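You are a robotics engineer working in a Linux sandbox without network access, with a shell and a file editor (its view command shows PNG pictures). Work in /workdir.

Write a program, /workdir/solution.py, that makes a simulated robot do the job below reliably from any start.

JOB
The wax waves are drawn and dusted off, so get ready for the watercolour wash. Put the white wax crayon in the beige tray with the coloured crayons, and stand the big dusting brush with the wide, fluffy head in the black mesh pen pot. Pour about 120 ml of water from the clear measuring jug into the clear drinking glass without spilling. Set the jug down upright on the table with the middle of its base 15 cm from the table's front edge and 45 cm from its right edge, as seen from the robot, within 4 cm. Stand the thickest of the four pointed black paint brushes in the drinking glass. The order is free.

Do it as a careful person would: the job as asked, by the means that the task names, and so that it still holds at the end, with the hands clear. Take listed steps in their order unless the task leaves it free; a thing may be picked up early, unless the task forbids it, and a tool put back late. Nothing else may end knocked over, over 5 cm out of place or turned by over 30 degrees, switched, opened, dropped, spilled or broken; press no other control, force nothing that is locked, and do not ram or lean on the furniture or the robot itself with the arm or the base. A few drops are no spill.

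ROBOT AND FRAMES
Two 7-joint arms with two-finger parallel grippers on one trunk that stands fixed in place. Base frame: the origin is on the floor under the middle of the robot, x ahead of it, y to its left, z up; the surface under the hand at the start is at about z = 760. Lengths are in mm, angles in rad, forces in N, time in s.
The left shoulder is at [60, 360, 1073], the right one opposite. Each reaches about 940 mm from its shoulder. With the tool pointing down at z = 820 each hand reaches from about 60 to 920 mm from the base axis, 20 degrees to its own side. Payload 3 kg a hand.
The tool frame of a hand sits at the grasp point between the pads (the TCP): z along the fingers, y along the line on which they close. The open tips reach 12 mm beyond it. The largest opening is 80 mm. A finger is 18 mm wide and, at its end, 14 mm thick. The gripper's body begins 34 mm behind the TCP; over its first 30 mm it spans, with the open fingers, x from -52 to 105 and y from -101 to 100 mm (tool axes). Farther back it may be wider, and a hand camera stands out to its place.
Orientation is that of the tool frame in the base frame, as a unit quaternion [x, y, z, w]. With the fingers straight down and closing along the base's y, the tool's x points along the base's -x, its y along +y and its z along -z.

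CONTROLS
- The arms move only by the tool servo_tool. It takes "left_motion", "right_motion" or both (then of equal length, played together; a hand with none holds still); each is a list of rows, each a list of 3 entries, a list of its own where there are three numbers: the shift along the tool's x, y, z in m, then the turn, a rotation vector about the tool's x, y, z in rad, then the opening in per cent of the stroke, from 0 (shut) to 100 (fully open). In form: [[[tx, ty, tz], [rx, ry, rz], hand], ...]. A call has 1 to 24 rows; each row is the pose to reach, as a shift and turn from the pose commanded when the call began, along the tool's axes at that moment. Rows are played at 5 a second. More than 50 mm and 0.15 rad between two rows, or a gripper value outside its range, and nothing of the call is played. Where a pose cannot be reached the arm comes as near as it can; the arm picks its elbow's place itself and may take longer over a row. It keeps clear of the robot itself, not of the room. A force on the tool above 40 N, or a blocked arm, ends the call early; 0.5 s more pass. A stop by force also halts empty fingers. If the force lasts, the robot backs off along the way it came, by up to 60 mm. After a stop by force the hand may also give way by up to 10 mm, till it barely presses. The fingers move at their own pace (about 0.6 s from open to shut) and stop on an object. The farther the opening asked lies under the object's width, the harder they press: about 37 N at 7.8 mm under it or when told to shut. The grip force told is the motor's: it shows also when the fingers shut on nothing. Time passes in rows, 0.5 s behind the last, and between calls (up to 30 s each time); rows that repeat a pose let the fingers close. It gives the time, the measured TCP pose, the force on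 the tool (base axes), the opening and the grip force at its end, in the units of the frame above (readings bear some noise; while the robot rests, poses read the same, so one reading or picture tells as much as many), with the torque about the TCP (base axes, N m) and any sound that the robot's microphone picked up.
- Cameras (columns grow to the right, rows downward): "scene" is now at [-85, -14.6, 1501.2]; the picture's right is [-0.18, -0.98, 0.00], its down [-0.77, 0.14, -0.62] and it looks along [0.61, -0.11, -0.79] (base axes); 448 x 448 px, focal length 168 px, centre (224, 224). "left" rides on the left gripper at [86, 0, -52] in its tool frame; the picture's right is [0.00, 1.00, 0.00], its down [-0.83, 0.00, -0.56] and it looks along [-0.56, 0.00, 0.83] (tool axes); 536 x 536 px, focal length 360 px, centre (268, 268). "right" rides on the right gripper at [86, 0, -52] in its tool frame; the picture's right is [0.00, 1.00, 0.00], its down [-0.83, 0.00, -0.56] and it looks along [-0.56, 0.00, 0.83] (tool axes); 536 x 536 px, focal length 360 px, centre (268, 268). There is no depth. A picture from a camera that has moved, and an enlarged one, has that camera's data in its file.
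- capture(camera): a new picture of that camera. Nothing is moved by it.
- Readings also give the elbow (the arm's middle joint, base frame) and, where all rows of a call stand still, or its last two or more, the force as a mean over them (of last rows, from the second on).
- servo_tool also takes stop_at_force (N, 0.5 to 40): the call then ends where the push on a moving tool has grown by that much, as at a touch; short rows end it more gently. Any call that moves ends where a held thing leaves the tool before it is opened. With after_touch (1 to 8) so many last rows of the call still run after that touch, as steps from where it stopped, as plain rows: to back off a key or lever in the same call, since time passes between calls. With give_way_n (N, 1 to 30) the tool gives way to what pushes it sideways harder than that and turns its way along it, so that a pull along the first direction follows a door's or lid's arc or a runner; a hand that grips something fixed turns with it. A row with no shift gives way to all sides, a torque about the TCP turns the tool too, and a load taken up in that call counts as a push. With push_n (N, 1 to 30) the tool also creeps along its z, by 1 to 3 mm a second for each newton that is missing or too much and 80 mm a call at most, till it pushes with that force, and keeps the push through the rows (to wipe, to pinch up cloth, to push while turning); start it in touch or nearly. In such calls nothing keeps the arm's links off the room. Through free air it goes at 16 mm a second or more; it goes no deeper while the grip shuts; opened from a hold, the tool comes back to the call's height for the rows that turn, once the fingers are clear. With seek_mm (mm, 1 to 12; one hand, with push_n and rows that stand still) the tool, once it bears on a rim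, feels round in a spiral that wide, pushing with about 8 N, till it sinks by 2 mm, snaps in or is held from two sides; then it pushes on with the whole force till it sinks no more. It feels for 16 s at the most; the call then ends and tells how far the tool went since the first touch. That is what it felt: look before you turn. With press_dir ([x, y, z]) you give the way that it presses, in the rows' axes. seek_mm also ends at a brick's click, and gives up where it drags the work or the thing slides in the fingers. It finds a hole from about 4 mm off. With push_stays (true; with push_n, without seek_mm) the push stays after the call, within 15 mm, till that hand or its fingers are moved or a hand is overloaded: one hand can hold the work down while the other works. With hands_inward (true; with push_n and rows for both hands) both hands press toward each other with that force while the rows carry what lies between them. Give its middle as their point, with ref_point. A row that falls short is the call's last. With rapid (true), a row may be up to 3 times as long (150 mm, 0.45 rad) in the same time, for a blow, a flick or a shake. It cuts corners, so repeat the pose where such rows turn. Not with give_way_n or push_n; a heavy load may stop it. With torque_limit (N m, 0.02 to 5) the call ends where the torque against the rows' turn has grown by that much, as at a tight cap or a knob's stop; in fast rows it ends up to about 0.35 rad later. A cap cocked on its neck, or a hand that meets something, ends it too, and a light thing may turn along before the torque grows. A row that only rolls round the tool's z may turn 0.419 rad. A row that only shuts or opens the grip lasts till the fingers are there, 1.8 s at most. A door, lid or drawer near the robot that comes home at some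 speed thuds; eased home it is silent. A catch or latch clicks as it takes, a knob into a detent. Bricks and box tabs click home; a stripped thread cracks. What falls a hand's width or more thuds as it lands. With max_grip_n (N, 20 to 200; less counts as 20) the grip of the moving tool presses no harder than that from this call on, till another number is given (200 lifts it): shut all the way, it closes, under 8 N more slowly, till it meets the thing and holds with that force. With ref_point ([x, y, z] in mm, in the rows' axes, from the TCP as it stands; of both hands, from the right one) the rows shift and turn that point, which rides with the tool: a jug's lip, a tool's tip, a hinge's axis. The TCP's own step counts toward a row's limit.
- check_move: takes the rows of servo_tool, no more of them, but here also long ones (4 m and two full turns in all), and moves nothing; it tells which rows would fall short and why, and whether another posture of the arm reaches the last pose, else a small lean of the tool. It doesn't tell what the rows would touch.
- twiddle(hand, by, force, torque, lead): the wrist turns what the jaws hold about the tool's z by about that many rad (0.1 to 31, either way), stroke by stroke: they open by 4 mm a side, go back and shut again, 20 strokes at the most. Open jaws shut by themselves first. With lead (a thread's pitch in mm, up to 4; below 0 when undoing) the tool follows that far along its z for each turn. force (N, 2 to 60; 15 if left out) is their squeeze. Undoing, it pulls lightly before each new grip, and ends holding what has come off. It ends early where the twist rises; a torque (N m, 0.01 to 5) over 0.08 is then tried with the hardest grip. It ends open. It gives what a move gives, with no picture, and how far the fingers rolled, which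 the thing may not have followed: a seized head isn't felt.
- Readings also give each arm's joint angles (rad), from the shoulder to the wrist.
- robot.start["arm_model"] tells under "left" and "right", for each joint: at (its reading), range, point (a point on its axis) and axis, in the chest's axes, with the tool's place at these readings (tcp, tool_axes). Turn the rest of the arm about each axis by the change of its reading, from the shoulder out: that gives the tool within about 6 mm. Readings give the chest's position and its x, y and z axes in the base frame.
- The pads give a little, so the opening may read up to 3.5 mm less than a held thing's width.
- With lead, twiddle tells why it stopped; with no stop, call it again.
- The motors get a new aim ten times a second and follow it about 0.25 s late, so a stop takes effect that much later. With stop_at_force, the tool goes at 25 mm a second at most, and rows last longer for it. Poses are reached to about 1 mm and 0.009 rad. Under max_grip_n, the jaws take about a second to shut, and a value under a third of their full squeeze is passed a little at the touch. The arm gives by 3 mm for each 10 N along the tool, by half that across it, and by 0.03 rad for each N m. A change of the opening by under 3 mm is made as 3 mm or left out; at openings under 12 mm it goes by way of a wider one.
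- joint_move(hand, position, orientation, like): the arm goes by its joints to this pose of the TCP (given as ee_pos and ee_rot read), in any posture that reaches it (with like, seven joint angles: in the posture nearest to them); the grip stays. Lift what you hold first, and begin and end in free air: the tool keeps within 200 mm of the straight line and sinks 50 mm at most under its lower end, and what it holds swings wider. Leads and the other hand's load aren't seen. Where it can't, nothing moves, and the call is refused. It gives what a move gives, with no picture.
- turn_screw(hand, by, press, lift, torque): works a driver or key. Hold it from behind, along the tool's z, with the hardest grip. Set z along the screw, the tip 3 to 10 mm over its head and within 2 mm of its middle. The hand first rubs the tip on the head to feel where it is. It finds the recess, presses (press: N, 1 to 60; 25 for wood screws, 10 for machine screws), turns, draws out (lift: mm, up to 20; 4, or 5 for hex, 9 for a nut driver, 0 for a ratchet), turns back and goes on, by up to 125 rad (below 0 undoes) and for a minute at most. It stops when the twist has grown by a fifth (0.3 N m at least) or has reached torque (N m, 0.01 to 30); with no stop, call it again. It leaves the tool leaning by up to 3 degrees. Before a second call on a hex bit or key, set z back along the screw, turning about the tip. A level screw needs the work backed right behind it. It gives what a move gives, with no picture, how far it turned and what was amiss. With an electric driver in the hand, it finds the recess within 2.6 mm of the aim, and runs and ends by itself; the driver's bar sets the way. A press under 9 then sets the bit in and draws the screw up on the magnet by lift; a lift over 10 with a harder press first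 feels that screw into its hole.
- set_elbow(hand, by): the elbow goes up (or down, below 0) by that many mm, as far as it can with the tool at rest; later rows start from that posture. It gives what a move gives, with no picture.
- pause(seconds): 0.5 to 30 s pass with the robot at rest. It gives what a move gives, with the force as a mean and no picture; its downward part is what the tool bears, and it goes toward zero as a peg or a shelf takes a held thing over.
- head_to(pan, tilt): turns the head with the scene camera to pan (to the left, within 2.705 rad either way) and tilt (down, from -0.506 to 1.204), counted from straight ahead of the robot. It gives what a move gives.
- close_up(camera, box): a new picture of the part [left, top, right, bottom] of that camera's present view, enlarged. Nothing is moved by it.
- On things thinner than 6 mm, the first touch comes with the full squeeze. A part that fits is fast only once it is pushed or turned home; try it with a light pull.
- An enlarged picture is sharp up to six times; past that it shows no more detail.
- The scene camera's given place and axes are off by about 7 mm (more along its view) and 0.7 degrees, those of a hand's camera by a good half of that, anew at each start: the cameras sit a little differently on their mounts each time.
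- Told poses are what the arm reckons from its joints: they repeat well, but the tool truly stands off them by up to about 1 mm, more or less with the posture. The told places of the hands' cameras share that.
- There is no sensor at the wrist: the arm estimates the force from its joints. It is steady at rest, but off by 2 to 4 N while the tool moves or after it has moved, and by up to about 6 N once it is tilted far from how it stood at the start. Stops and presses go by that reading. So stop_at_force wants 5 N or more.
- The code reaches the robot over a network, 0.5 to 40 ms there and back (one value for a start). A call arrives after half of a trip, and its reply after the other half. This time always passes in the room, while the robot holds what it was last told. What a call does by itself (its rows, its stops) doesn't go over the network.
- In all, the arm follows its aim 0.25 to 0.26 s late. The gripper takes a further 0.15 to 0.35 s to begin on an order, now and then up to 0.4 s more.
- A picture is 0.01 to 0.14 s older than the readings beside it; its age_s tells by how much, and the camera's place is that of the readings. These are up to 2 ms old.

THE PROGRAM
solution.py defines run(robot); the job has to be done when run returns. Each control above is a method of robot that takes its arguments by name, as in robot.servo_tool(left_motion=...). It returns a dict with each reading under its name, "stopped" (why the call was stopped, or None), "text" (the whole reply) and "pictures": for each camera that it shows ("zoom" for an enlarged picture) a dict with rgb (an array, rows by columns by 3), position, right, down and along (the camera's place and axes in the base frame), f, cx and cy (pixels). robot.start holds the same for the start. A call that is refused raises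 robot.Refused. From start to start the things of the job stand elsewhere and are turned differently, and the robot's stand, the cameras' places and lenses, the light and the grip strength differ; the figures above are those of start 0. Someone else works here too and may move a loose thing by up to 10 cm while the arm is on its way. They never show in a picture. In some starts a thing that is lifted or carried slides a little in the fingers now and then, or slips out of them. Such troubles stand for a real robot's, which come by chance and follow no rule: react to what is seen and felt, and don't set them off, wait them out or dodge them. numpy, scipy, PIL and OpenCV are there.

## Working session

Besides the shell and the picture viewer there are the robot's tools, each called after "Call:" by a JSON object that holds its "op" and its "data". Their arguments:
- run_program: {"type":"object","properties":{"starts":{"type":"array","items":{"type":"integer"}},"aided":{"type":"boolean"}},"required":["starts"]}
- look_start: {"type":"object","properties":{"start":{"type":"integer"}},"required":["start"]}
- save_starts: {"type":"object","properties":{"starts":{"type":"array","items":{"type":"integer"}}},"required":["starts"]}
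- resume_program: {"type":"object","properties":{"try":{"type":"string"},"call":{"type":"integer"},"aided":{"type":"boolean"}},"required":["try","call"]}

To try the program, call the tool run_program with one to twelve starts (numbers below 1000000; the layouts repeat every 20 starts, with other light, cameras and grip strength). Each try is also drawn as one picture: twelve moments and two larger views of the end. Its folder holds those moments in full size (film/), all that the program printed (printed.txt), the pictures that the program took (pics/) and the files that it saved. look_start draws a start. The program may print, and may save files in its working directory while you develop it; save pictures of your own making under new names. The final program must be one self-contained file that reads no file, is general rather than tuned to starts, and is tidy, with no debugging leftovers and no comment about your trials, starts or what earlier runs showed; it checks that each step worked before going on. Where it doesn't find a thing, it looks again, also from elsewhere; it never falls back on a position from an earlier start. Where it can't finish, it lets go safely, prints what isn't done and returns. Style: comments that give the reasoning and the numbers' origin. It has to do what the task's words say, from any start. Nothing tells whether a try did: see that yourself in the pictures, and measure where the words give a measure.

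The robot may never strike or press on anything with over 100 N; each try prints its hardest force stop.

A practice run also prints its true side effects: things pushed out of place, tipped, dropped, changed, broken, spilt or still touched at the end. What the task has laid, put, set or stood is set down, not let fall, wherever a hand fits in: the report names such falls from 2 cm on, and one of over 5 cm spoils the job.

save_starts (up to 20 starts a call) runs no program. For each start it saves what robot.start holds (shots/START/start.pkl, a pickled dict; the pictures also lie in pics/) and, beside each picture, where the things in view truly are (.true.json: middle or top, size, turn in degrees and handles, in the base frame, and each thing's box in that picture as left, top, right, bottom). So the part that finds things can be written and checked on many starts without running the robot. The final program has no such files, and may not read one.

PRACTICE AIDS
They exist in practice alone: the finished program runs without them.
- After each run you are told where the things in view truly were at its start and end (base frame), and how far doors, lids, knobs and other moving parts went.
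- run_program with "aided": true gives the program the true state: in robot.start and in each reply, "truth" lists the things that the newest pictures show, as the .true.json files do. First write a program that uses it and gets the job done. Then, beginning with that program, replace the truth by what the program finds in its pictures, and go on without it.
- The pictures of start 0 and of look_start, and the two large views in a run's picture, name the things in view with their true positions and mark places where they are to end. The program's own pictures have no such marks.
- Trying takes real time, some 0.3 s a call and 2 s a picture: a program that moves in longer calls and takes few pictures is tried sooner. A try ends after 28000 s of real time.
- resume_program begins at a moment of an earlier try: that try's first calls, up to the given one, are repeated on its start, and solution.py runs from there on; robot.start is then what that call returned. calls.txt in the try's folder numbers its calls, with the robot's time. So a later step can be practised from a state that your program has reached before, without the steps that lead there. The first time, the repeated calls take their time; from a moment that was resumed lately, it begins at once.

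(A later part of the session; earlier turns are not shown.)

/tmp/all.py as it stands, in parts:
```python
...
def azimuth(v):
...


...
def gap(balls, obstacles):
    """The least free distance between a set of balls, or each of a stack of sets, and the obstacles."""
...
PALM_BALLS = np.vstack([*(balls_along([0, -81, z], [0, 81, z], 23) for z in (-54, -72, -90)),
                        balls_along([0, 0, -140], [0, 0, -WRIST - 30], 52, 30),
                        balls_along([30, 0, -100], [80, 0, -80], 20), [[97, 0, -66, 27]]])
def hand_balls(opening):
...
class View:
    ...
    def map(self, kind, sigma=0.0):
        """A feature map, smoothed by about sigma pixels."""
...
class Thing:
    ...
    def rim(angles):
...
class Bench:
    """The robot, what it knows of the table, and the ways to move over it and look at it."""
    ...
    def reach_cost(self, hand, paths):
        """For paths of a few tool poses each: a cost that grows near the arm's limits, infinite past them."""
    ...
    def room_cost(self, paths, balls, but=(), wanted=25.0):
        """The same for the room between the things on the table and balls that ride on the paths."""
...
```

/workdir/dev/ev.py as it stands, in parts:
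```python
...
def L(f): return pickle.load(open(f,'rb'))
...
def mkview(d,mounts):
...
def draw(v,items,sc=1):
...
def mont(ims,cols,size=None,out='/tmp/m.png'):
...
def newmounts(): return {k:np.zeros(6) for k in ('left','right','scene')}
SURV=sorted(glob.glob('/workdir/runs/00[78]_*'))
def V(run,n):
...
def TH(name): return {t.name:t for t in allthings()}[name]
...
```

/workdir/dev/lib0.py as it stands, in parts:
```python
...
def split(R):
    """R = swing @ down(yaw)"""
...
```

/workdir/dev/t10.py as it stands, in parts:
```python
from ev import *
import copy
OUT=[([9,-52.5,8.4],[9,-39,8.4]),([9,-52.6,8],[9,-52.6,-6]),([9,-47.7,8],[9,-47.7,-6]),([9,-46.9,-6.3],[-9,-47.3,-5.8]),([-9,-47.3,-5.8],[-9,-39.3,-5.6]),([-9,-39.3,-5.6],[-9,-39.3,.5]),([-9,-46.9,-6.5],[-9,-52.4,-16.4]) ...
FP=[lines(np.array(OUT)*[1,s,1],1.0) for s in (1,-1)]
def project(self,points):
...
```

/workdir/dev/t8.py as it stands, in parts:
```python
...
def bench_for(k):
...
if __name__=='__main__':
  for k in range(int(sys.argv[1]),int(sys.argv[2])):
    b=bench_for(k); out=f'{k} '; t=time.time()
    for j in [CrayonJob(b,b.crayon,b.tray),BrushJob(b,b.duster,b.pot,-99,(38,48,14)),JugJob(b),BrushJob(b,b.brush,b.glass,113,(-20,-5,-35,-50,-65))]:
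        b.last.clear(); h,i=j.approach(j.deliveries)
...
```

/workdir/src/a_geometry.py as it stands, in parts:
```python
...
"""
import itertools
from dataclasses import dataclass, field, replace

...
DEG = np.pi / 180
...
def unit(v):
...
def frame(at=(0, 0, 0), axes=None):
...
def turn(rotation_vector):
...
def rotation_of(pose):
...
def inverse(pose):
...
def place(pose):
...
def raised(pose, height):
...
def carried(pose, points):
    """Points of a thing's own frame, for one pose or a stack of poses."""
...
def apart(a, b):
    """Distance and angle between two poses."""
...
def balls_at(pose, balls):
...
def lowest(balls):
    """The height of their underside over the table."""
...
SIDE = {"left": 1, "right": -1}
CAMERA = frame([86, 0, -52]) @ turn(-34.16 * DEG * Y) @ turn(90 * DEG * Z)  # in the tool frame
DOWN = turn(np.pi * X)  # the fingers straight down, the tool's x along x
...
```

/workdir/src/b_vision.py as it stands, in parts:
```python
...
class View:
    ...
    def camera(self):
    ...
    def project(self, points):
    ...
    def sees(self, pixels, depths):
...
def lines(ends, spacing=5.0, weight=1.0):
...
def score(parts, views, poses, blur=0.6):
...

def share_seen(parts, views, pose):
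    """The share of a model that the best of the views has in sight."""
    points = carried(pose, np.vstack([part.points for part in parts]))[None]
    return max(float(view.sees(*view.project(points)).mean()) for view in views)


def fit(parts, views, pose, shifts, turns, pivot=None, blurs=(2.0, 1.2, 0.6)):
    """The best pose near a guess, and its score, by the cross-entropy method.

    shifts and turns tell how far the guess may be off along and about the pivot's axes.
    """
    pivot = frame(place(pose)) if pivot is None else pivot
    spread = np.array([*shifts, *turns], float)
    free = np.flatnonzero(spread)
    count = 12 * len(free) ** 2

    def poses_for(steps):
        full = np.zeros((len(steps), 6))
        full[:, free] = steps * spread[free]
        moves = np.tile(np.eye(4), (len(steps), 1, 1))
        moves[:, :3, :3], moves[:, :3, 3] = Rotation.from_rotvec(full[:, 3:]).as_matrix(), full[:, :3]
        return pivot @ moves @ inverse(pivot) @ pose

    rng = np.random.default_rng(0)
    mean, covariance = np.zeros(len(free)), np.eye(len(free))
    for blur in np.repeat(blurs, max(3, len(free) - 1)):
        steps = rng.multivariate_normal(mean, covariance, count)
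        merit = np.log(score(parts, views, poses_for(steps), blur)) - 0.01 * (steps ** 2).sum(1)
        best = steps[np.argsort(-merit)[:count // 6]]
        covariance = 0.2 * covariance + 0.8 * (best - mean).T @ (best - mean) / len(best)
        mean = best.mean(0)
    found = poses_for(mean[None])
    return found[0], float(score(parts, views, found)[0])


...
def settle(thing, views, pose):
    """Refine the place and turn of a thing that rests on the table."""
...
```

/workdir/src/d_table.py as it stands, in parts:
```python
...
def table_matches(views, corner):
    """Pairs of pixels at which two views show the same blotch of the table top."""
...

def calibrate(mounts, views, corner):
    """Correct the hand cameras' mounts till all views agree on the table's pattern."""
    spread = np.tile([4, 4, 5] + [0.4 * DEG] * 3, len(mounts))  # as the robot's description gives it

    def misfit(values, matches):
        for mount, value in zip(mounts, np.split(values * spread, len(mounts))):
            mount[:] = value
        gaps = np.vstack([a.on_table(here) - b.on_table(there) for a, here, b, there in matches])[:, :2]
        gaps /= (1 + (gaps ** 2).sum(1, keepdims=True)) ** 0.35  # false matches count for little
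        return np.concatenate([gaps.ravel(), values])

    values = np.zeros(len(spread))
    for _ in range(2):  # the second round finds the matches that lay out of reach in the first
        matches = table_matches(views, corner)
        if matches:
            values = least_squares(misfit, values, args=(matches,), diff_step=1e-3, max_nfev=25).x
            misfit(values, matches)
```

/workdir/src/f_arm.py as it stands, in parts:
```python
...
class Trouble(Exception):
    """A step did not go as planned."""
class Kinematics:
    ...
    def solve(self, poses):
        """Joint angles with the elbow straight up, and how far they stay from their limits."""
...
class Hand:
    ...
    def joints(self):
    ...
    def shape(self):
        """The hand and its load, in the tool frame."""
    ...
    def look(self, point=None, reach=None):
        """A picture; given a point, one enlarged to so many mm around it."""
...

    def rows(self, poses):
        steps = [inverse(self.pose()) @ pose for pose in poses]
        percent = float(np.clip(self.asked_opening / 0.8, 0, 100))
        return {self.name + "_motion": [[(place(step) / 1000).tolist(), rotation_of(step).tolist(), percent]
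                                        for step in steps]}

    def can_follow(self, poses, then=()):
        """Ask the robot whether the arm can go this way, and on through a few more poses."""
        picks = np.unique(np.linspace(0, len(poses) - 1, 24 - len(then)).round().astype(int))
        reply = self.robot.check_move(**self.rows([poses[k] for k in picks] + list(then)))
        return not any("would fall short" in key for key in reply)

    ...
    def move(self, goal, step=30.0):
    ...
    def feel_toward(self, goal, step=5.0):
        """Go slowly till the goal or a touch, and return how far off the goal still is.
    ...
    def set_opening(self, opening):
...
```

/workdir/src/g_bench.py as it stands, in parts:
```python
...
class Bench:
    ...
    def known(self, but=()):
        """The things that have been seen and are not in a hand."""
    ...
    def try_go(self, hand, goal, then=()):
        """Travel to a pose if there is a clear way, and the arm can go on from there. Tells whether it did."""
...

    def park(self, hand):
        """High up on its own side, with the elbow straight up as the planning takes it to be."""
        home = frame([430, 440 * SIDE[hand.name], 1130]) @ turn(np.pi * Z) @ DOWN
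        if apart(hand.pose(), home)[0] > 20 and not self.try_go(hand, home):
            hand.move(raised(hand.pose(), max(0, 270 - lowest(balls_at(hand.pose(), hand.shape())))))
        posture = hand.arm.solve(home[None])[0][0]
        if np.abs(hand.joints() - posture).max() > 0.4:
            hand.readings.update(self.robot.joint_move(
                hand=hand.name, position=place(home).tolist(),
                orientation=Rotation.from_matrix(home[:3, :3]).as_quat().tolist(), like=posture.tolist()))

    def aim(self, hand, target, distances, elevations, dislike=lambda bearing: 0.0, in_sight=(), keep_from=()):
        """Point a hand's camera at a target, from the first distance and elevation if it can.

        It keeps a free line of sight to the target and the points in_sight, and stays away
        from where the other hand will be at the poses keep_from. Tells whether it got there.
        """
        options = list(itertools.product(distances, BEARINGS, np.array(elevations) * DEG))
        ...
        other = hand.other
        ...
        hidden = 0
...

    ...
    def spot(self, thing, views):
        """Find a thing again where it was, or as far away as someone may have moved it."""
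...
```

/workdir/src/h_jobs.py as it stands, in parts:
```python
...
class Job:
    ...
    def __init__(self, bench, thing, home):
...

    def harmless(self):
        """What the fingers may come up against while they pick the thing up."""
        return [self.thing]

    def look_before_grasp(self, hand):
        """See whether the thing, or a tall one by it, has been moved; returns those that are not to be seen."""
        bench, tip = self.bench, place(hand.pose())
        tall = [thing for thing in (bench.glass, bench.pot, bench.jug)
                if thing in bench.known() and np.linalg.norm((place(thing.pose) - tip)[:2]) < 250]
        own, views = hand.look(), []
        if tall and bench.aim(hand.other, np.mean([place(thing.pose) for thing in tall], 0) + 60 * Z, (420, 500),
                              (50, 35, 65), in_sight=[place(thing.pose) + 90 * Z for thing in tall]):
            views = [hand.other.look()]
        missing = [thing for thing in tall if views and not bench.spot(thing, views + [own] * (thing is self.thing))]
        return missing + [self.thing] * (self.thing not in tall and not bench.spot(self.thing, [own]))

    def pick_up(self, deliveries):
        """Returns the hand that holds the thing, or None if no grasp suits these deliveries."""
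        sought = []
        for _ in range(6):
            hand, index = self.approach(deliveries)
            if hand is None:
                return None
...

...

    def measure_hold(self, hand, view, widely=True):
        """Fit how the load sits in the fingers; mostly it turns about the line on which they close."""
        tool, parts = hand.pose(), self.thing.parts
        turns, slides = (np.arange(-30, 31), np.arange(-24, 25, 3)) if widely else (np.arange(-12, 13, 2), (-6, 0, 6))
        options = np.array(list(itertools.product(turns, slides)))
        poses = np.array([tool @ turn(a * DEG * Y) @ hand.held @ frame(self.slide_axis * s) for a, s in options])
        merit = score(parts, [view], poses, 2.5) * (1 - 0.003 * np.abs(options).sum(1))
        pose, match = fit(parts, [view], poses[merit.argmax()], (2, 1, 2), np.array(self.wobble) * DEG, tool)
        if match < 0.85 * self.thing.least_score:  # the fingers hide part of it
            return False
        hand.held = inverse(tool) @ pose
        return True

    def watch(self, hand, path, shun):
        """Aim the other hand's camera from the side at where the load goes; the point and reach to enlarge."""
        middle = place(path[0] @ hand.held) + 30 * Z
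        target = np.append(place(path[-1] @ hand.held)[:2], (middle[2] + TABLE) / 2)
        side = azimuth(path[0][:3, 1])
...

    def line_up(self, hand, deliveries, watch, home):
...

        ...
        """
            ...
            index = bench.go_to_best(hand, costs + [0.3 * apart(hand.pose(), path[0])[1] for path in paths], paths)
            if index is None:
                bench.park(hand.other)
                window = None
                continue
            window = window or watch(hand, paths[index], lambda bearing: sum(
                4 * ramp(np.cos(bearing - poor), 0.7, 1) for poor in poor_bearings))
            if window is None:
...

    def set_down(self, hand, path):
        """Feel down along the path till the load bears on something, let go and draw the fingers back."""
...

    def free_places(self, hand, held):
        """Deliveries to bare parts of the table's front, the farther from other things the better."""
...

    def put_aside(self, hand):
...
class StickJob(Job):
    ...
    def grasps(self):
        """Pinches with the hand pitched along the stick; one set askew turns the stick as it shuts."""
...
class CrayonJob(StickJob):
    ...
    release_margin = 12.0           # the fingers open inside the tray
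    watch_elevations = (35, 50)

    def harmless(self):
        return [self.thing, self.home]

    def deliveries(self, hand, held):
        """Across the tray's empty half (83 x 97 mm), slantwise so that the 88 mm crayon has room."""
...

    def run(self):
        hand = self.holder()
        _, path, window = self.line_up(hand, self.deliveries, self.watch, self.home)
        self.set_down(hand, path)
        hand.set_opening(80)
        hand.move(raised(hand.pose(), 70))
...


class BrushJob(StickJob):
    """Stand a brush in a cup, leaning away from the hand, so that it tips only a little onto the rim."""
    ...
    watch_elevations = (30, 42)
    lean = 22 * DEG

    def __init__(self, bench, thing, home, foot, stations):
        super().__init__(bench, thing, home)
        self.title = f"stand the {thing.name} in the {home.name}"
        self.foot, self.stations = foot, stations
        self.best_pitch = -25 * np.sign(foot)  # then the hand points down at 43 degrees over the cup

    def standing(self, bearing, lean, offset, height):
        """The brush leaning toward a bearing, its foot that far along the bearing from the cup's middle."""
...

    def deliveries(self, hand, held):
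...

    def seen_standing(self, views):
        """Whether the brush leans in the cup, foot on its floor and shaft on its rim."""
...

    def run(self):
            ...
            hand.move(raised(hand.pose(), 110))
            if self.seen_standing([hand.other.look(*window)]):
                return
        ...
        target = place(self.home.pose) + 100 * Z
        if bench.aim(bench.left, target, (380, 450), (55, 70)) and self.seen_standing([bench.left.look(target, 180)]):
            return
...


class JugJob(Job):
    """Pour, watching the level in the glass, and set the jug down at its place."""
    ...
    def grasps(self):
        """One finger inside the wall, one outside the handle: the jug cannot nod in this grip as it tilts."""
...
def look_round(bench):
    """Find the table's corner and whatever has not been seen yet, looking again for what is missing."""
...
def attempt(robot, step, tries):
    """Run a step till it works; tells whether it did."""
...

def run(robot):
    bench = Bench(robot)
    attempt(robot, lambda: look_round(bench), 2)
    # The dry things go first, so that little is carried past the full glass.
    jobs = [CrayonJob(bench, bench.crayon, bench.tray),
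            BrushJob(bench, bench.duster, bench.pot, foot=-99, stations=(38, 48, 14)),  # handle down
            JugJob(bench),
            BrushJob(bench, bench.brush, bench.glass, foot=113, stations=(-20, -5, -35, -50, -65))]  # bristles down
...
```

```bash
cd /workdir; cat > dev/ed.py <<'EOF'
def sub(f,a,b):
    p='/workdir/src/'+f; s=open(p).read(); assert s.count(a)==1,(f,s.count(a),a[:70]); open(p,'w').write(s.replace(a,b))
def between(f,a,b,new):
    p='/workdir/src/'+f; s=open(p).read(); assert s.count(a)==1,(f,s.count(a),a[:70]); i=s.index(a); j=s.index(b,i+1) if b else len(s); open(p,'w').write(s[:i]+new+s[j:])
EOF
cat >> dev/ev.py <<'EOF'
def share_seen(parts, views, pose):
    points = carried(pose, np.vstack([part.points for part in parts]))[None]
    return max(float(view.sees(*view.project(points)).mean()) for view in views)
EOF
cd dev; cat > tmp_e.py <<'EOF'
from ed import *
sub('a_geometry.py','import itertools\n','import copy\nimport itertools\n')
between('b_vision.py','def share_seen','def fit(','''def in_sight(parts, view, pose):
    """The parts of which the view sees at least half, without those that tell what lies beside the thing."""
    return [part for part in parts if not part.kind.startswith("not ")
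            and view.sees(*view.project(carried(pose, part.points)[None])).mean() >= 0.5]


''')
between('d_table.py','def calibrate',None,'''# The edges of an open finger that its camera sees, and a point in each finger, in the tool frame.
FINGER_EDGES = np.array([[[9, 52.5, 8.4], [9, 39, 8.4]], [[9, 52.6, 8], [9, 52.6, -6]], [[9, 47.7, 8], [9, 47.7, -6]],
                         [[9, 46.9, -6.3], [-9, 47.3, -5.8]], [[-9, 47.3, -5.8], [-9, 39.3, -5.6]],
                         [[-9, 39.3, -5.6], [-9, 39.3, 0.5]], [[-9, 46.9, -6.5], [-9, 52.4, -16.4]]])
FINGER_POINTS = np.outer([47, -47], Y)


def sight_fingers(views):
    """One of a hand's views, put into its tool frame, and the pixels at which FINGER_POINTS show."""
    views = [copy.copy(view) for view in views]
    for view in views:
        view.told, view.clear_to = CAMERA, np.full_like(view.clear_to, 3000)
    parts = [lines(FINGER_EDGES * [1, side, 1], 1.0) for side in (1, -1)]
    poses = np.array([frame(CAMERA[:3, :3] @ shift)
                      for shift in itertools.product(range(-11, 12), range(-11, 12), np.arange(-18, 19, 1.5))])
    guess = poses[score(parts, views, poses).argmax()]
    pose, _ = fit(parts, views, guess, (0.7, 0.7, 1), (0, 0, 0.4 * DEG), CAMERA, (0.5, 0.3, 0.15))
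    return views[0], views[0].project(carried(pose, FINGER_POINTS))[0]


def calibrate(mounts, views, corner):
    """Correct the hand cameras' mounts till the fingers show where they are and all views agree on the table."""
    spread = np.tile([4, 4, 5] + [0.4 * DEG] * 3, len(mounts))  # as the robot's description gives it
    by_hand = [[view for view in views if view.mount is mount] for mount in mounts]
    fingers = [sight_fingers(own) for own in by_hand if own]

    def misfit(values, matches):
        for mount, value in zip(mounts, np.split(values * spread, len(mounts))):
            mount[:] = value
        gaps = np.vstack([(view.project(FINGER_POINTS)[0] - pixels) / 1.5 for view, pixels in fingers]
                         + [(a.on_table(here) - b.on_table(there))[:, :2] for a, here, b, there in matches])
        on_table = gaps[2 * len(fingers):]
        on_table /= (1 + (on_table ** 2).sum(1, keepdims=True)) ** 0.35  # false matches count for little
        return np.concatenate([gaps.ravel(), values])

    values = np.zeros(len(spread))
    for with_table in (False, True, True):  # each round brings more matches within reach of the next
        matches = table_matches(views, corner) if with_table else []
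        values = least_squares(misfit, values, args=(matches,), max_nfev=25).x
        misfit(values, matches)
''')
between('f_arm.py','    def rows(self','    def can_follow','''    def rows(self, poses):
        percent, rows, twist = float(np.clip(self.asked_opening / 0.8, 0, 100)), [], np.zeros(3)
        for step in inverse(self.pose()) @ np.array(poses):
            short = rotation_of(step)  # past half a turn, the way round has to stay that of the last row
            twist = min((short, short - 2 * np.pi * unit(short)), key=lambda way: np.linalg.norm(way - twist))
            rows.append([(place(step) / 1000).tolist(), twist.tolist(), percent])
        return {self.name + "_motion": rows}

''')
s=open('/workdir/src/g_bench.py').read().replace('in_sight','also_see'); open('/workdir/src/g_bench.py','w').write(s)
between('h_jobs.py','    def look_before_grasp','    def pick_up','''    def look_before_grasp(self, hand):
        """See whether the thing, or a tall one by it, has been moved; returns those that are not to be seen."""
        bench, tip, missing = self.bench, place(hand.pose()), []
        tall = [thing for thing in (bench.glass, bench.pot, bench.jug)
                if thing in bench.known() and np.linalg.norm((place(thing.pose) - tip)[:2]) < 250]
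        if tall and bench.aim(hand.other, np.mean([place(thing.pose) for thing in tall], 0) + 60 * Z, (420, 500),
                              (50, 35, 65), also_see=[place(thing.pose) + 90 * Z for thing in tall]):
            view = hand.other.look()
            missing = [thing for thing in tall if not bench.spot(thing, [view])]
        if self.thing in tall:  # its own camera sees too little of it for a search, but is the more exact
            pose, match = settle(self.thing, [hand.look()], self.thing.pose)
            seen = match >= self.thing.least_score
            self.thing.pose = pose if seen else self.thing.pose
        else:
            seen = bench.spot(self.thing, [hand.look()])
        return [thing for thing in missing if thing is not self.thing] + [self.thing] * (not seen)

''')
between('h_jobs.py','    def measure_hold','    def watch(','''    def measure_hold(self, hand, view, widely=True):
        """Fit how the load sits in the fingers; mostly it turns about the line on which they close."""
        tool = hand.pose()
        parts = in_sight(self.thing.parts, view, tool @ hand.held)
        if len(parts) < 2:
            return False
        turns, slides = (np.arange(-30, 31), np.arange(-24, 25, 3)) if widely else (np.arange(-12, 13, 2), (-6, 0, 6))
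        options = np.array(list(itertools.product(turns, slides)))
        poses = np.array([tool @ turn(a * DEG * Y) @ hand.held @ frame(self.slide_axis * s) for a, s in options])
        merit = score(parts, [view], poses, 2.5) * (1 - 0.003 * np.abs(options).sum(1))
        pose, match = fit(parts, [view], poses[merit.argmax()], (2, 1.5, 2), np.array(self.wobble) * DEG, tool)
        if match < 0.85 * self.thing.least_score:  # the background is busier than the table
            return False
        hand.held = inverse(tool) @ pose
        return True

''')
sub('h_jobs.py','''            if index is None:
                bench.park(hand.other)
                window = None
                continue
''','''            if index is None:
                if not bench.park(hand.other):
                    raise Trouble(f"the arm finds no way to take the {self.thing.name} there")
                window = None
                continue
''')
between('g_bench.py','    def park','    def aim','''    def park(self, hand):
        """Go high up on its own side, elbow straight up as the planning takes it to be. Tells whether it moved."""
        home = frame([430, 440 * SIDE[hand.name], 1130]) @ turn(np.pi * Z) @ DOWN
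        away = apart(hand.pose(), home)[0] > 20
        if away and not self.try_go(hand, home):
            hand.move(raised(hand.pose(), max(0, 270 - lowest(balls_at(hand.pose(), hand.shape())))))
        posture = hand.arm.solve(home[None])[0][0]
        if np.abs(hand.joints() - posture).max() > 0.4:
            hand.readings.update(self.robot.joint_move(
                hand=hand.name, position=place(home).tolist(),
                orientation=Rotation.from_matrix(home[:3, :3]).as_quat().tolist(), like=posture.tolist()))
        return away

''')
between('h_jobs.py','    def set_down','    def free_places','''    def home_moved(self, view):
        before = self.home.pose
        return self.bench.spot(self.home, [view]) and self.home.shift(before, self.home.pose) > 15

    def set_down(self, hand, path, window=None):
        """Feel down along the path till the load bears on something, let go and draw the fingers back.

        Given a window, the other hand's camera makes sure that the load's home is still under it.
        """
        way_back = [path[0]]

        def back_out(reason):
            for pose in way_back[::-1]:
                hand.move(pose, 8.0)
            raise Trouble(reason)

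        for pose in (*path[1:-1], raised(path[-1], 10)):
            if hand.feel_toward(pose) > 5:
                back_out(f"the {self.thing.name} met something on its way down")
            way_back.append(pose)
        hand.feel_toward(raised(path[-1], -self.overtravel), 1.5)
        if window and self.home_moved(hand.other.look(*window)):
            back_out(f"the {self.home.name} has been moved")
        self.thing.pose, hand.load = hand.pose() @ hand.held, None
        hand.set_opening(min(80, hand.width + self.release_margin))
        hand.move(hand.pose() @ frame(-55 * Z), 12.0)

''')
sub('h_jobs.py','''        self.set_down(hand, path)
        hand.set_opening(80)''','''        self.set_down(hand, path, window)
        hand.set_opening(80)''')
sub('h_jobs.py','''            self.set_down(hand, path)
            hand.move(raised(hand.pose(), 110))''','''            self.set_down(hand, path, window)
            hand.move(raised(hand.pose(), 110))''')
sub('h_jobs.py','''    watch_elevations = (35, 50)

    def harmless(self):
        return [self.thing, self.home]
''','''
    def harmless(self):
        return [self.thing, self.home]

    def watch(self, hand, path, shun):
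        """The other hand's camera only has to see the tray."""
        corners = carried(self.home.pose, np.array([[-50, 0, 10], [50, 0, 10]]))
        aimed = self.bench.aim(hand.other, place(self.home.pose), (430, 520, 620), (45, 32, 60), shun, corners, path)
        return (place(self.home.pose), 210) if aimed else None

    def measure_hold(self, hand, view, widely=True):
        """The hand hides the crayon from all but its own camera. The tray has room for a small slide unseen."""
        super().measure_hold(hand, hand.look(), widely)
        return True
''')
between('h_jobs.py','    def seen_standing','    def run(self):\n        bench = self.bench\n        if self.thing.height','''    def seen_standing(self, view):
        """Whether the brush leans in the cup, foot on its floor and shaft on its rim."""
        (floor, _), (rim, radius) = self.home.profile
        parts = [part for part in self.thing.parts  # the cup veils the rest, and water displaces it
                 if abs(part.points[:, 0].mean() - self.foot) > rim]
        poses = np.array([self.standing(bearing * DEG, lean * DEG, radius - 8 - (rim - floor) * np.tan(lean * DEG), floor)
                          for bearing in range(0, 360, 3) for lean in range(18, 43, 2)])
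        guesses = poses[np.argsort(-score(parts, [view], poses, 3.0))[:18:3]]
        pose, match = max((fit(parts, [view], guess, (1.5, 3, 3), (0, 2 * DEG, 2 * DEG), guess)
                           for guess in guesses), key=lambda found: found[1])
        if match < 0.85 * self.thing.least_score:
            return False
        self.thing.pose = pose
        return True

''')
sub('h_jobs.py','self.seen_standing([hand.other.look(*window)])','self.seen_standing(hand.other.look(*window))')
sub('h_jobs.py','self.seen_standing([bench.left.look(target, 180)])','self.seen_standing(bench.left.look(target, 180))')
EOF
python tmp_e.py
sed -i "s/_wrap(BrushJob,'seen_standing'.*/_wrap(BrushJob,'seen_standing',lambda r,s,v:_log('standing',v.n,r,round(max(f[1] for f in _F[-6:]),2),_ps(s.thing.pose)))/" debug.py
cat > tmp_a.py <<'EOF'
from ev import *
import ev
class B: left=right=None
F=[]; f0=ev.fit
def ff(*a,**k): r=f0(*a,**k); F.append(r[1]); return r
ev.fit=ff
for name,home,foot,items in (('thick paint brush','glass',113,[('start40',42),('start40',43),('start40',40),('start40',13),('start51',39),('start51',13),('start51',18),('start40',21)]),('dusting brush','pen pot',-99,[('start40',15),('start51',16),('start40',0),('start51',0),('start51',8),('start40',14)])):
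  for r,n in items:
    th=TH(name); g=TH(home); v=V(r,n); g.pose=V(r,20).poses[home]; j=BrushJob(B,th,g,foot,()); th.least_score=0; j.seen_standing(v); print(name,r,n,round(max(F[-6:]),2),place(th.pose))
EOF
python tmp_a.py
```

```text
thick paint brush start40 42 1.0 [418.13  34.95 858.37]
thick paint brush start40 43 0.83 [424.53  29.01 862.59]
thick paint brush start40 40 0.65 [402.51  64.13 855.47]
thick paint brush start40 13 0.65 [403.24  56.82 863.17]
thick paint brush start51 39 0.62 [511.28  -4.11 874.37]
thick paint brush start51 13 0.64 [470.31 -69.   876.12]
thick paint brush start51 18 0.83 [503.12 -61.34 869.09]
thick paint brush start40 21 0.62 [463.02  50.68 857.11]
dusting brush start40 15 0.58 [570.51 387.17 850.11]
dusting brush start51 16 0.8 [654.79 334.63 847.06]
dusting brush start40 0 0.38 [570.67 367.76 858.15]
dusting brush start51 0 0.38 [619.25 327.54 852.98]
dusting brush start51 8 0.38 [649.15 302.23 839.84]
dusting brush start40 14 0.38 [617.76 387.42 847.16]
```

```bash
cd /workdir/dev; cat > tmp_e.py <<'EOF'
from ed import *
sub('h_jobs.py','''    def __init__(self, bench, thing, home, foot, stations):
        super().__init__(bench, thing, home)
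        self.title = f"stand the {thing.name} in the {home.name}"
        self.foot, self.stations = foot, stations
        self.best_pitch = -25 * np.sign(foot)  # then the hand points down at 43 degrees over the cup

''','')
sub('h_jobs.py','''    lean = 22 * DEG

''','''    lean = 22 * DEG
    foot = 0.0            # the end that goes down, along the brush
    least_standing = 0.0  # a match under this is not the brush in its cup

''')
sub('h_jobs.py','''        if match < 0.85 * self.thing.least_score:
            return False
        self.thing.pose = pose''','''        if match < self.least_standing:
            return False
        self.thing.pose = pose''')
sub('h_jobs.py','''class JugJob(Job):''','''class DusterJob(BrushJob):
    """Handle down, since the head is to stay dry and fluffy; held by the ferrule."""
    title = "stand the dusting brush in the pen pot"
    foot, stations, least_standing = -99.0, (38, 48, 14), 0.52
    best_pitch = 25.0  # then the hand points down at 43 degrees over the cup


class PaintBrushJob(BrushJob):
    """Bristles down, in the water; held by the handle, high enough to keep the fingers over the rim."""
    title = "stand the thick paint brush in the glass"
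    foot, stations, least_standing = 113.0, (-20, -5, -35, -50, -65), 0.72
    best_pitch = -25.0


class JugJob(Job):''')
between('h_jobs.py','def run(robot):',None,'''def jobs_in_order(bench):
    """The dry things go first, so that little is carried past the full glass.

    A brush that stands in its cup is in the way of a hand nearby, so the dusting brush
    waits till last if its pot is what crowds the paint brush.
    """
    jobs = [CrayonJob(bench, bench.crayon, bench.tray), DusterJob(bench, bench.duster, bench.pot),
            JugJob(bench), PaintBrushJob(bench, bench.brush, bench.glass)]
    if all(thing.pose is not None for thing in bench.things):
        to_pot, to_glass = (gap(balls_at(brush.pose, brush.balls), balls_at(cup.pose, cup.balls))
                            for brush, cup in ((bench.brush, bench.pot), (bench.duster, bench.glass)))
        if to_pot < min(to_glass, 150):
            jobs.append(jobs.pop(1))
    return jobs


def run(robot):
    bench = Bench(robot)
    attempt(robot, lambda: look_round(bench), 2)
    undone = jobs_in_order(bench)
    for job in undone * 2:  # what fails at first may go once the rest has been moved
        if job not in undone or any(pose is None for pose in (bench.corner, job.thing.pose, job.home.pose)):
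            continue
        if attempt(robot, job.run, 5):
            undone.remove(job)
        for hand in job.hands:
            if hand.load is not None:
                attempt(robot, lambda: job.put_aside(hand), 3)
    for hand in (bench.left, bench.right):
        attempt(robot, lambda: bench.park(hand), 2)
    print("Not done: " + "; ".join(job.title for job in undone) + "." if undone else "All done.")
''')
EOF
python tmp_e.py
python - <<'EOF'
s=open('t8.py').read()
s=s.replace("  for k in range(int(sys.argv[1]),int(sys.argv[2])):\n    b=bench_for(k); out=f'{k} '","  for k,order in itertools.product(range(int(sys.argv[1]),int(sys.argv[2])),eval(sys.argv[3])):\n    b=bench_for(k); out=f'{k} '+str([int(gap(balls_at(x.pose,x.balls),balls_at(y.pose,y.balls))) for x,y in ((b.brush,b.pot),(b.duster,b.glass))])")
s=s.replace("[CrayonJob(b,b.crayon,b.tray),BrushJob(b,b.duster,b.pot,-99,(38,48,14)),JugJob(b),BrushJob(b,b.brush,b.glass,113,(-20,-5,-35,-50,-65))]","(jobs_in_order(b) if order==0 else [DusterJob(b,b.duster,b.pot),PaintBrushJob(b,b.brush,b.glass)][::order])")
open('t8.py','w').write(s)
EOF
(OMP_NUM_THREADS=1 python t8.py 0 10 1,-1 > /tmp/o0 2>&1 & OMP_NUM_THREADS=1 python t8.py 10 20 1,-1 >/tmp/o1 2>&1; wait); cat /tmp/o0 /tmp/o1
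```

```text
0 [162, 68]| l s50 t25 [4.5, 1.5, 1.2]| l s-25 t25 [0.0, 0.0, 0.6] 2s
0 [162, 68]| l s-25 t25 [0.0, 0.0, 0.6]| l s40 t25 [5.2, 1.3, 0.9] 2s
1 [151, 133]| l s37 t15 [1.9, 0.3, 7.1]| l s-30 t45 [0.9, 0.0, 1.6] 2s
1 [151, 133]| l s-30 t45 [0.9, 0.0, 1.6]| l s37 t15 [1.9, 0.3, 7.1] 2s
2 [60, 63]| l s42 t45 [0.9, 0.1, 4.9]| l s-70 t25 [3.2, 0.0, 1.9] 2s
2 [60, 63]| l s-70 t25 [3.2, 0.0, 1.9]| l s42 t45 [0.9, 0.1, 4.9] 2s
3 [105, 75]| l s52 t45 [2.7, 0.3, 4.3]| l s-27 t35 [0.6, 0.0, 0.9] 2s
3 [105, 75]| l s-27 t35 [0.6, 0.0, 0.9]| l s52 t45 [2.7, 0.3, 4.3] 2s
4 [205, 356]| l s39 t15 [1.2, 0.1, 4.9]| l s-25 t25 [0.0, 0.0, 0.5] 2s
4 [205, 356]| l s-25 t25 [0.0, 0.0, 0.5]| l s39 t15 [1.2, 0.1, 4.9] 2s
5 [130, 64]| l s42 t45 [1.2, 0.2, 4.9]| l s-27 t35 [1.4, 0.0, 0.9] 2s
5 [130, 64]| l s-27 t35 [1.4, 0.0, 0.9]| l s42 t45 [1.2, 0.2, 4.9] 2s
6 [37, 258]| l s42 t45 [1.7, 0.6, 4.9]| l s-25 t25 [4.3, 0.0, 0.6] 2s
6 [37, 258]| l s-25 t25 [4.3, 0.0, 0.6]| l s42 t45 [1.7, 0.6, 4.9] 2s
7 [218, 92]| l s42 t45 [2.2, 0.4, 5.8]| l s-27 t35 [0.4, 0.0, 0.9] 2s
7 [218, 92]| l s-27 t35 [0.4, 0.0, 0.9]| l s42 t45 [2.2, 0.4, 5.8] 2s
8 [310, 103]| l s42 t45 [0.8, 0.0, 2.9]| l s-15 t25 [3.0, 0.7, 1.1] 2s
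8 [310, 103]| l s-15 t25 [3.0, 0.7, 1.1]| l s42 t45 [0.8, 0.0, 2.9] 2s
9 [153, 30]| l s47 t25 [4.2, 0.3, 7.1]| l s-40 t25 [0.9, 0.0, 1.0] 2s
9 [153, 30]| l s-40 t25 [0.9, 0.0, 1.0]| l s36 t25 [7.2, 2.0, 3.9] 2s
10 [37, 113]| l s41 t35 [1.5, 1.1, 5.0]| l s-25 t25 [0.9, 0.0, 0.4] 2s
10 [37, 113]| l s-25 t25 [0.9, 0.0, 0.4]| l s41 t35 [1.5, 1.1, 5.0] 2s
11 [60, 42]| l s42 t45 [1.1, 0.0, 5.1]| l s-25 t25 [0.0, 0.0, 0.6] 1s
11 [60, 42]| l s-25 t25 [0.0, 0.0, 0.6]| l s52 t45 [2.4, 0.0, 4.6] 1s
12 [75, 73]| l s41 t35 [1.9, 1.1, 6.1]| l s-25 t25 [0.1, 0.0, 0.6] 2s
12 [75, 73]| l s-25 t25 [0.1, 0.0, 0.6]| l s41 t35 [1.9, 1.1, 6.1] 2s
13 [102, 99]| l s40 t25 [1.8, 0.8, 0.8]| l s-40 t25 [2.7, 0.0, 0.6] 3s
13 [102, 99]| l s-40 t25 [2.7, 0.0, 0.6]| l s40 t25 [1.1, 0.1, 1.0] 3s
14 [37, 30]| l s40 t25 [5.2, 2.3, 0.9]| NONE [-1, -1] [ 430.  440. 1130.] 223 low 357 1s
14 [37, 30]| NONE [-1, -1] [ 430.  440. 1130.] 310 low 357| l s40 t25 [5.2, 2.3, 0.9] 1s
15 [37, 127]| l s42 t45 [3.4, 0.7, 4.9]| NONE [-1, -1] [ 430.  440. 1130.] 193 low 357 1s
15 [37, 127]| NONE [-1, -1] [ 430.  440. 1130.] 270 low 357| l s42 t45 [3.4, 0.7, 4.9] 1s
16 [203, 22]| l s47 t25 [5.2, 0.3, 6.4]| l s-22 t15 [0.6, 0.2, 1.8] 2s
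16 [203, 22]| l s-22 t15 [0.6, 0.2, 1.8]| l s47 t25 [6.4, 0.3, 6.4] 2s
17 [59, 94]| l s40 t25 [1.6, 1.2, 0.9]| l s-25 t25 [0.3, 0.0, 0.4] 2s
17 [59, 94]| l s-25 t25 [0.3, 0.0, 0.4]| l s40 t25 [0.5, 0.1, 1.1] 2s
18 [73, 39]| l s42 t45 [0.9, 0.1, 4.9]| l s-25 t25 [0.0, 0.0, 0.6] 2s
18 [73, 39]| l s-25 t25 [0.0, 0.0, 0.6]| l s42 t45 [0.9, 0.1, 4.9] 2s
19 [216, 61]| l s40 t25 [2.3, 1.3, 0.9]| l s-25 t25 [0.0, 0.0, 0.6] 2s
19 [216, 61]| l s-25 t25 [0.0, 0.0, 0.6]| l s47 t25 [4.3, 0.3, 7.9] 2s
```

```bash
cd /workdir/dev; cat > tmp_e.py <<'EOF'
from ed import *
between('h_jobs.py','def jobs_in_order','def run(robot)','')
sub('h_jobs.py','''    undone = jobs_in_order(bench)
''','''    # The dry things go first, so that little is carried past the full glass.
    undone = [CrayonJob(bench, bench.crayon, bench.tray), DusterJob(bench, bench.duster, bench.pot),
              JugJob(bench), PaintBrushJob(bench, bench.brush, bench.glass)]
''')
EOF
python tmp_e.py
cat >> ev.py <<'EOF'
def jobs_in_order(b): return [CrayonJob(b,b.crayon,b.tray),DusterJob(b,b.duster,b.pot),JugJob(b),PaintBrushJob(b,b.brush,b.glass)]
EOF
cat > tmp_a.py <<'EOF'
from t8 import *
for k in (14,15):
    b=bench_for(k); j=PaintBrushJob(b,b.brush,b.glass); b.park(b.left); b.park(b.right)
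    print(k,place(b.brush.pose),azimuth(b.brush.pose[:3,0])/DEG,place(inverse(b.brush.pose)@b.pot.pose),place(b.glass.pose))
    j.stations=(-20,10); j.skews=(0,)
    tools,helds,_,c=map(np.array,zip(*j.grasps())); paths=np.stack([raised(tools,80),raised(tools,40),tools],1)
    rc=b.room_cost(paths,hand_balls(50),[b.brush]); low=lowest(balls_at(tools,PALM_BALLS))
    R=[b.reach_cost(h,paths) for h in j.hands]
    for i,(s,p,f) in enumerate(itertools.product(j.stations,(0,-15,15,-25,25,-35,35,-45,45),(0,1))):
        if p<=0: print(s,p,f,f'yaw{azimuth(tools[i][:3,0])/DEG:.0f} room{rc[i]:.1f} low{low[i]:.0f}',*[f'| {R[n][i]:.1f} {j.deliveries(h,helds[i])[0].min():.1f}' for n,h in enumerate(j.hands)])
EOF
python tmp_a.py
```

```text
14 [670. 249. 766.] -90.0 [-191.  -30.   -6.] [404. 158. 760.]
-20 0 0 yaw-90 roominf low44 | 0.3 3.6 | inf 3.6
-20 0 1 yaw90 roominf low44 | 0.1 0.0 | inf 0.0
-20 -15 0 yaw-90 roominf low44 | 0.0 0.2 | inf 0.2
-20 -15 1 yaw90 roominf low27 | 0.0 0.0 | inf 0.0
-20 -25 0 yaw-90 roominf low42 | 0.0 0.0 | inf 0.0
-20 -25 1 yaw90 roominf low8 | 0.0 0.0 | inf 0.0
-20 -35 0 yaw-90 roominf low37 | 0.0 0.0 | inf 0.0
-20 -35 1 yaw90 roominf low-12 | 0.0 0.0 | inf 0.0
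-20 -45 0 yaw-90 roominf low31 | 0.0 0.0 | inf 0.0
-20 -45 1 yaw90 roominf low-33 | 0.0 0.0 | inf 0.0
10 0 0 yaw-90 roominf low44 | 0.6 inf | inf inf
10 0 1 yaw90 roominf low44 | 0.0 3.3 | inf 3.3
10 -15 0 yaw-90 roominf low44 | 0.0 2.6 | inf 2.6
10 -15 1 yaw90 roominf low27 | 0.0 2.6 | inf 2.6
10 -25 0 yaw-90 roominf low42 | 0.0 2.1 | inf 2.1
10 -25 1 yaw90 roominf low8 | 0.0 2.1 | inf 2.1
10 -35 0 yaw-90 roominf low37 | 0.0 1.5 | inf 1.5
10 -35 1 yaw90 roominf low-12 | 0.0 1.5 | inf 1.5
10 -45 0 yaw-90 roominf low31 | 0.0 1.0 | inf 1.0
10 -45 1 yaw90 roominf low-33 | 0.0 1.0 | inf 1.0
15 [520.  99. 766.] -90.0 [-191.  -30.   -6.] [319. -43. 760.]
-20 0 0 yaw-90 roominf low44 | inf 3.6 | 0.0 3.6
-20 0 1 yaw90 roominf low44 | 1.0 0.0 | inf 0.0
-20 -15 0 yaw-90 roominf low44 | 1.3 0.2 | 0.0 0.2
-20 -15 1 yaw90 roominf low27 | 1.3 0.0 | inf 0.0
-20 -25 0 yaw-90 roominf low42 | 0.5 0.0 | 0.0 0.0
-20 -25 1 yaw90 roominf low8 | 0.5 0.0 | inf 0.0
-20 -35 0 yaw-90 roominf low37 | 0.0 0.0 | 0.0 0.0
-20 -35 1 yaw90 roominf low-12 | 0.0 0.0 | inf 0.0
-20 -45 0 yaw-90 roominf low31 | 0.0 0.0 | inf 0.0
-20 -45 1 yaw90 roominf low-33 | 0.0 0.0 | inf 0.0
10 0 0 yaw-90 roominf low44 | inf inf | 0.0 inf
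10 0 1 yaw90 roominf low44 | 0.8 3.3 | inf 3.3
10 -15 0 yaw-90 roominf low44 | 1.3 2.6 | 0.0 2.6
10 -15 1 yaw90 roominf low27 | 1.3 2.6 | inf 2.6
10 -25 0 yaw-90 roominf low42 | 0.6 2.1 | 0.0 2.1
10 -25 1 yaw90 roominf low8 | 0.6 2.1 | inf 2.1
10 -35 0 yaw-90 roominf low37 | 0.0 1.5 | 0.0 1.5
10 -35 1 yaw90 roominf low-12 | 0.0 1.5 | inf 1.5
10 -45 0 yaw-90 roominf low31 | 0.0 1.0 | 0.0 1.0
10 -45 1 yaw90 roominf low-33 | 0.0 1.0 | inf 1.0
```

```bash
cd /workdir/dev; cat > tmp_a.py <<'EOF'
from t8 import *
for k in (14,15):
    b=bench_for(k)
    print({t.name:(place(t.pose)[:2].tolist(),round(gap(balls_at(b.brush.pose,b.brush.balls),balls_at(t.pose,t.balls)))) for t in b.things})
m=newmounts(); r=[x for x in SURV if x.endswith('34')][0]
mont([draw(mkview(L(f),m),[]) for f in sorted(glob.glob(r+'/0[04]_*.pkl'))],2)
EOF
python tmp_a.py
```

```text
{'tray': ([565.0, 284.0], 13), 'pen pot': ([640.0, 440.0], 38), 'jug': ([617.1831402106402, 6.01471951685751], 90), 'glass': ([404.0, 158.0], 223), 'dusting brush': ([423.0, -16.0], 239), 'thick paint brush': ([670.0, 249.0], -12), 'white crayon': ([836.0, 205.0], 154)}
{'tray': ([439.0, 107.0], 19), 'pen pot': ([490.0, 290.0], 38), 'jug': ([377.92745362834455, -308.56957289508955], 276), 'glass': ([319.0, -43.0], 164), 'dusting brush': ([265.0, 192.0], 212), 'thick paint brush': ([520.0, 99.0], -12), 'white crayon': ([686.0, 55.0], 154)}
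```

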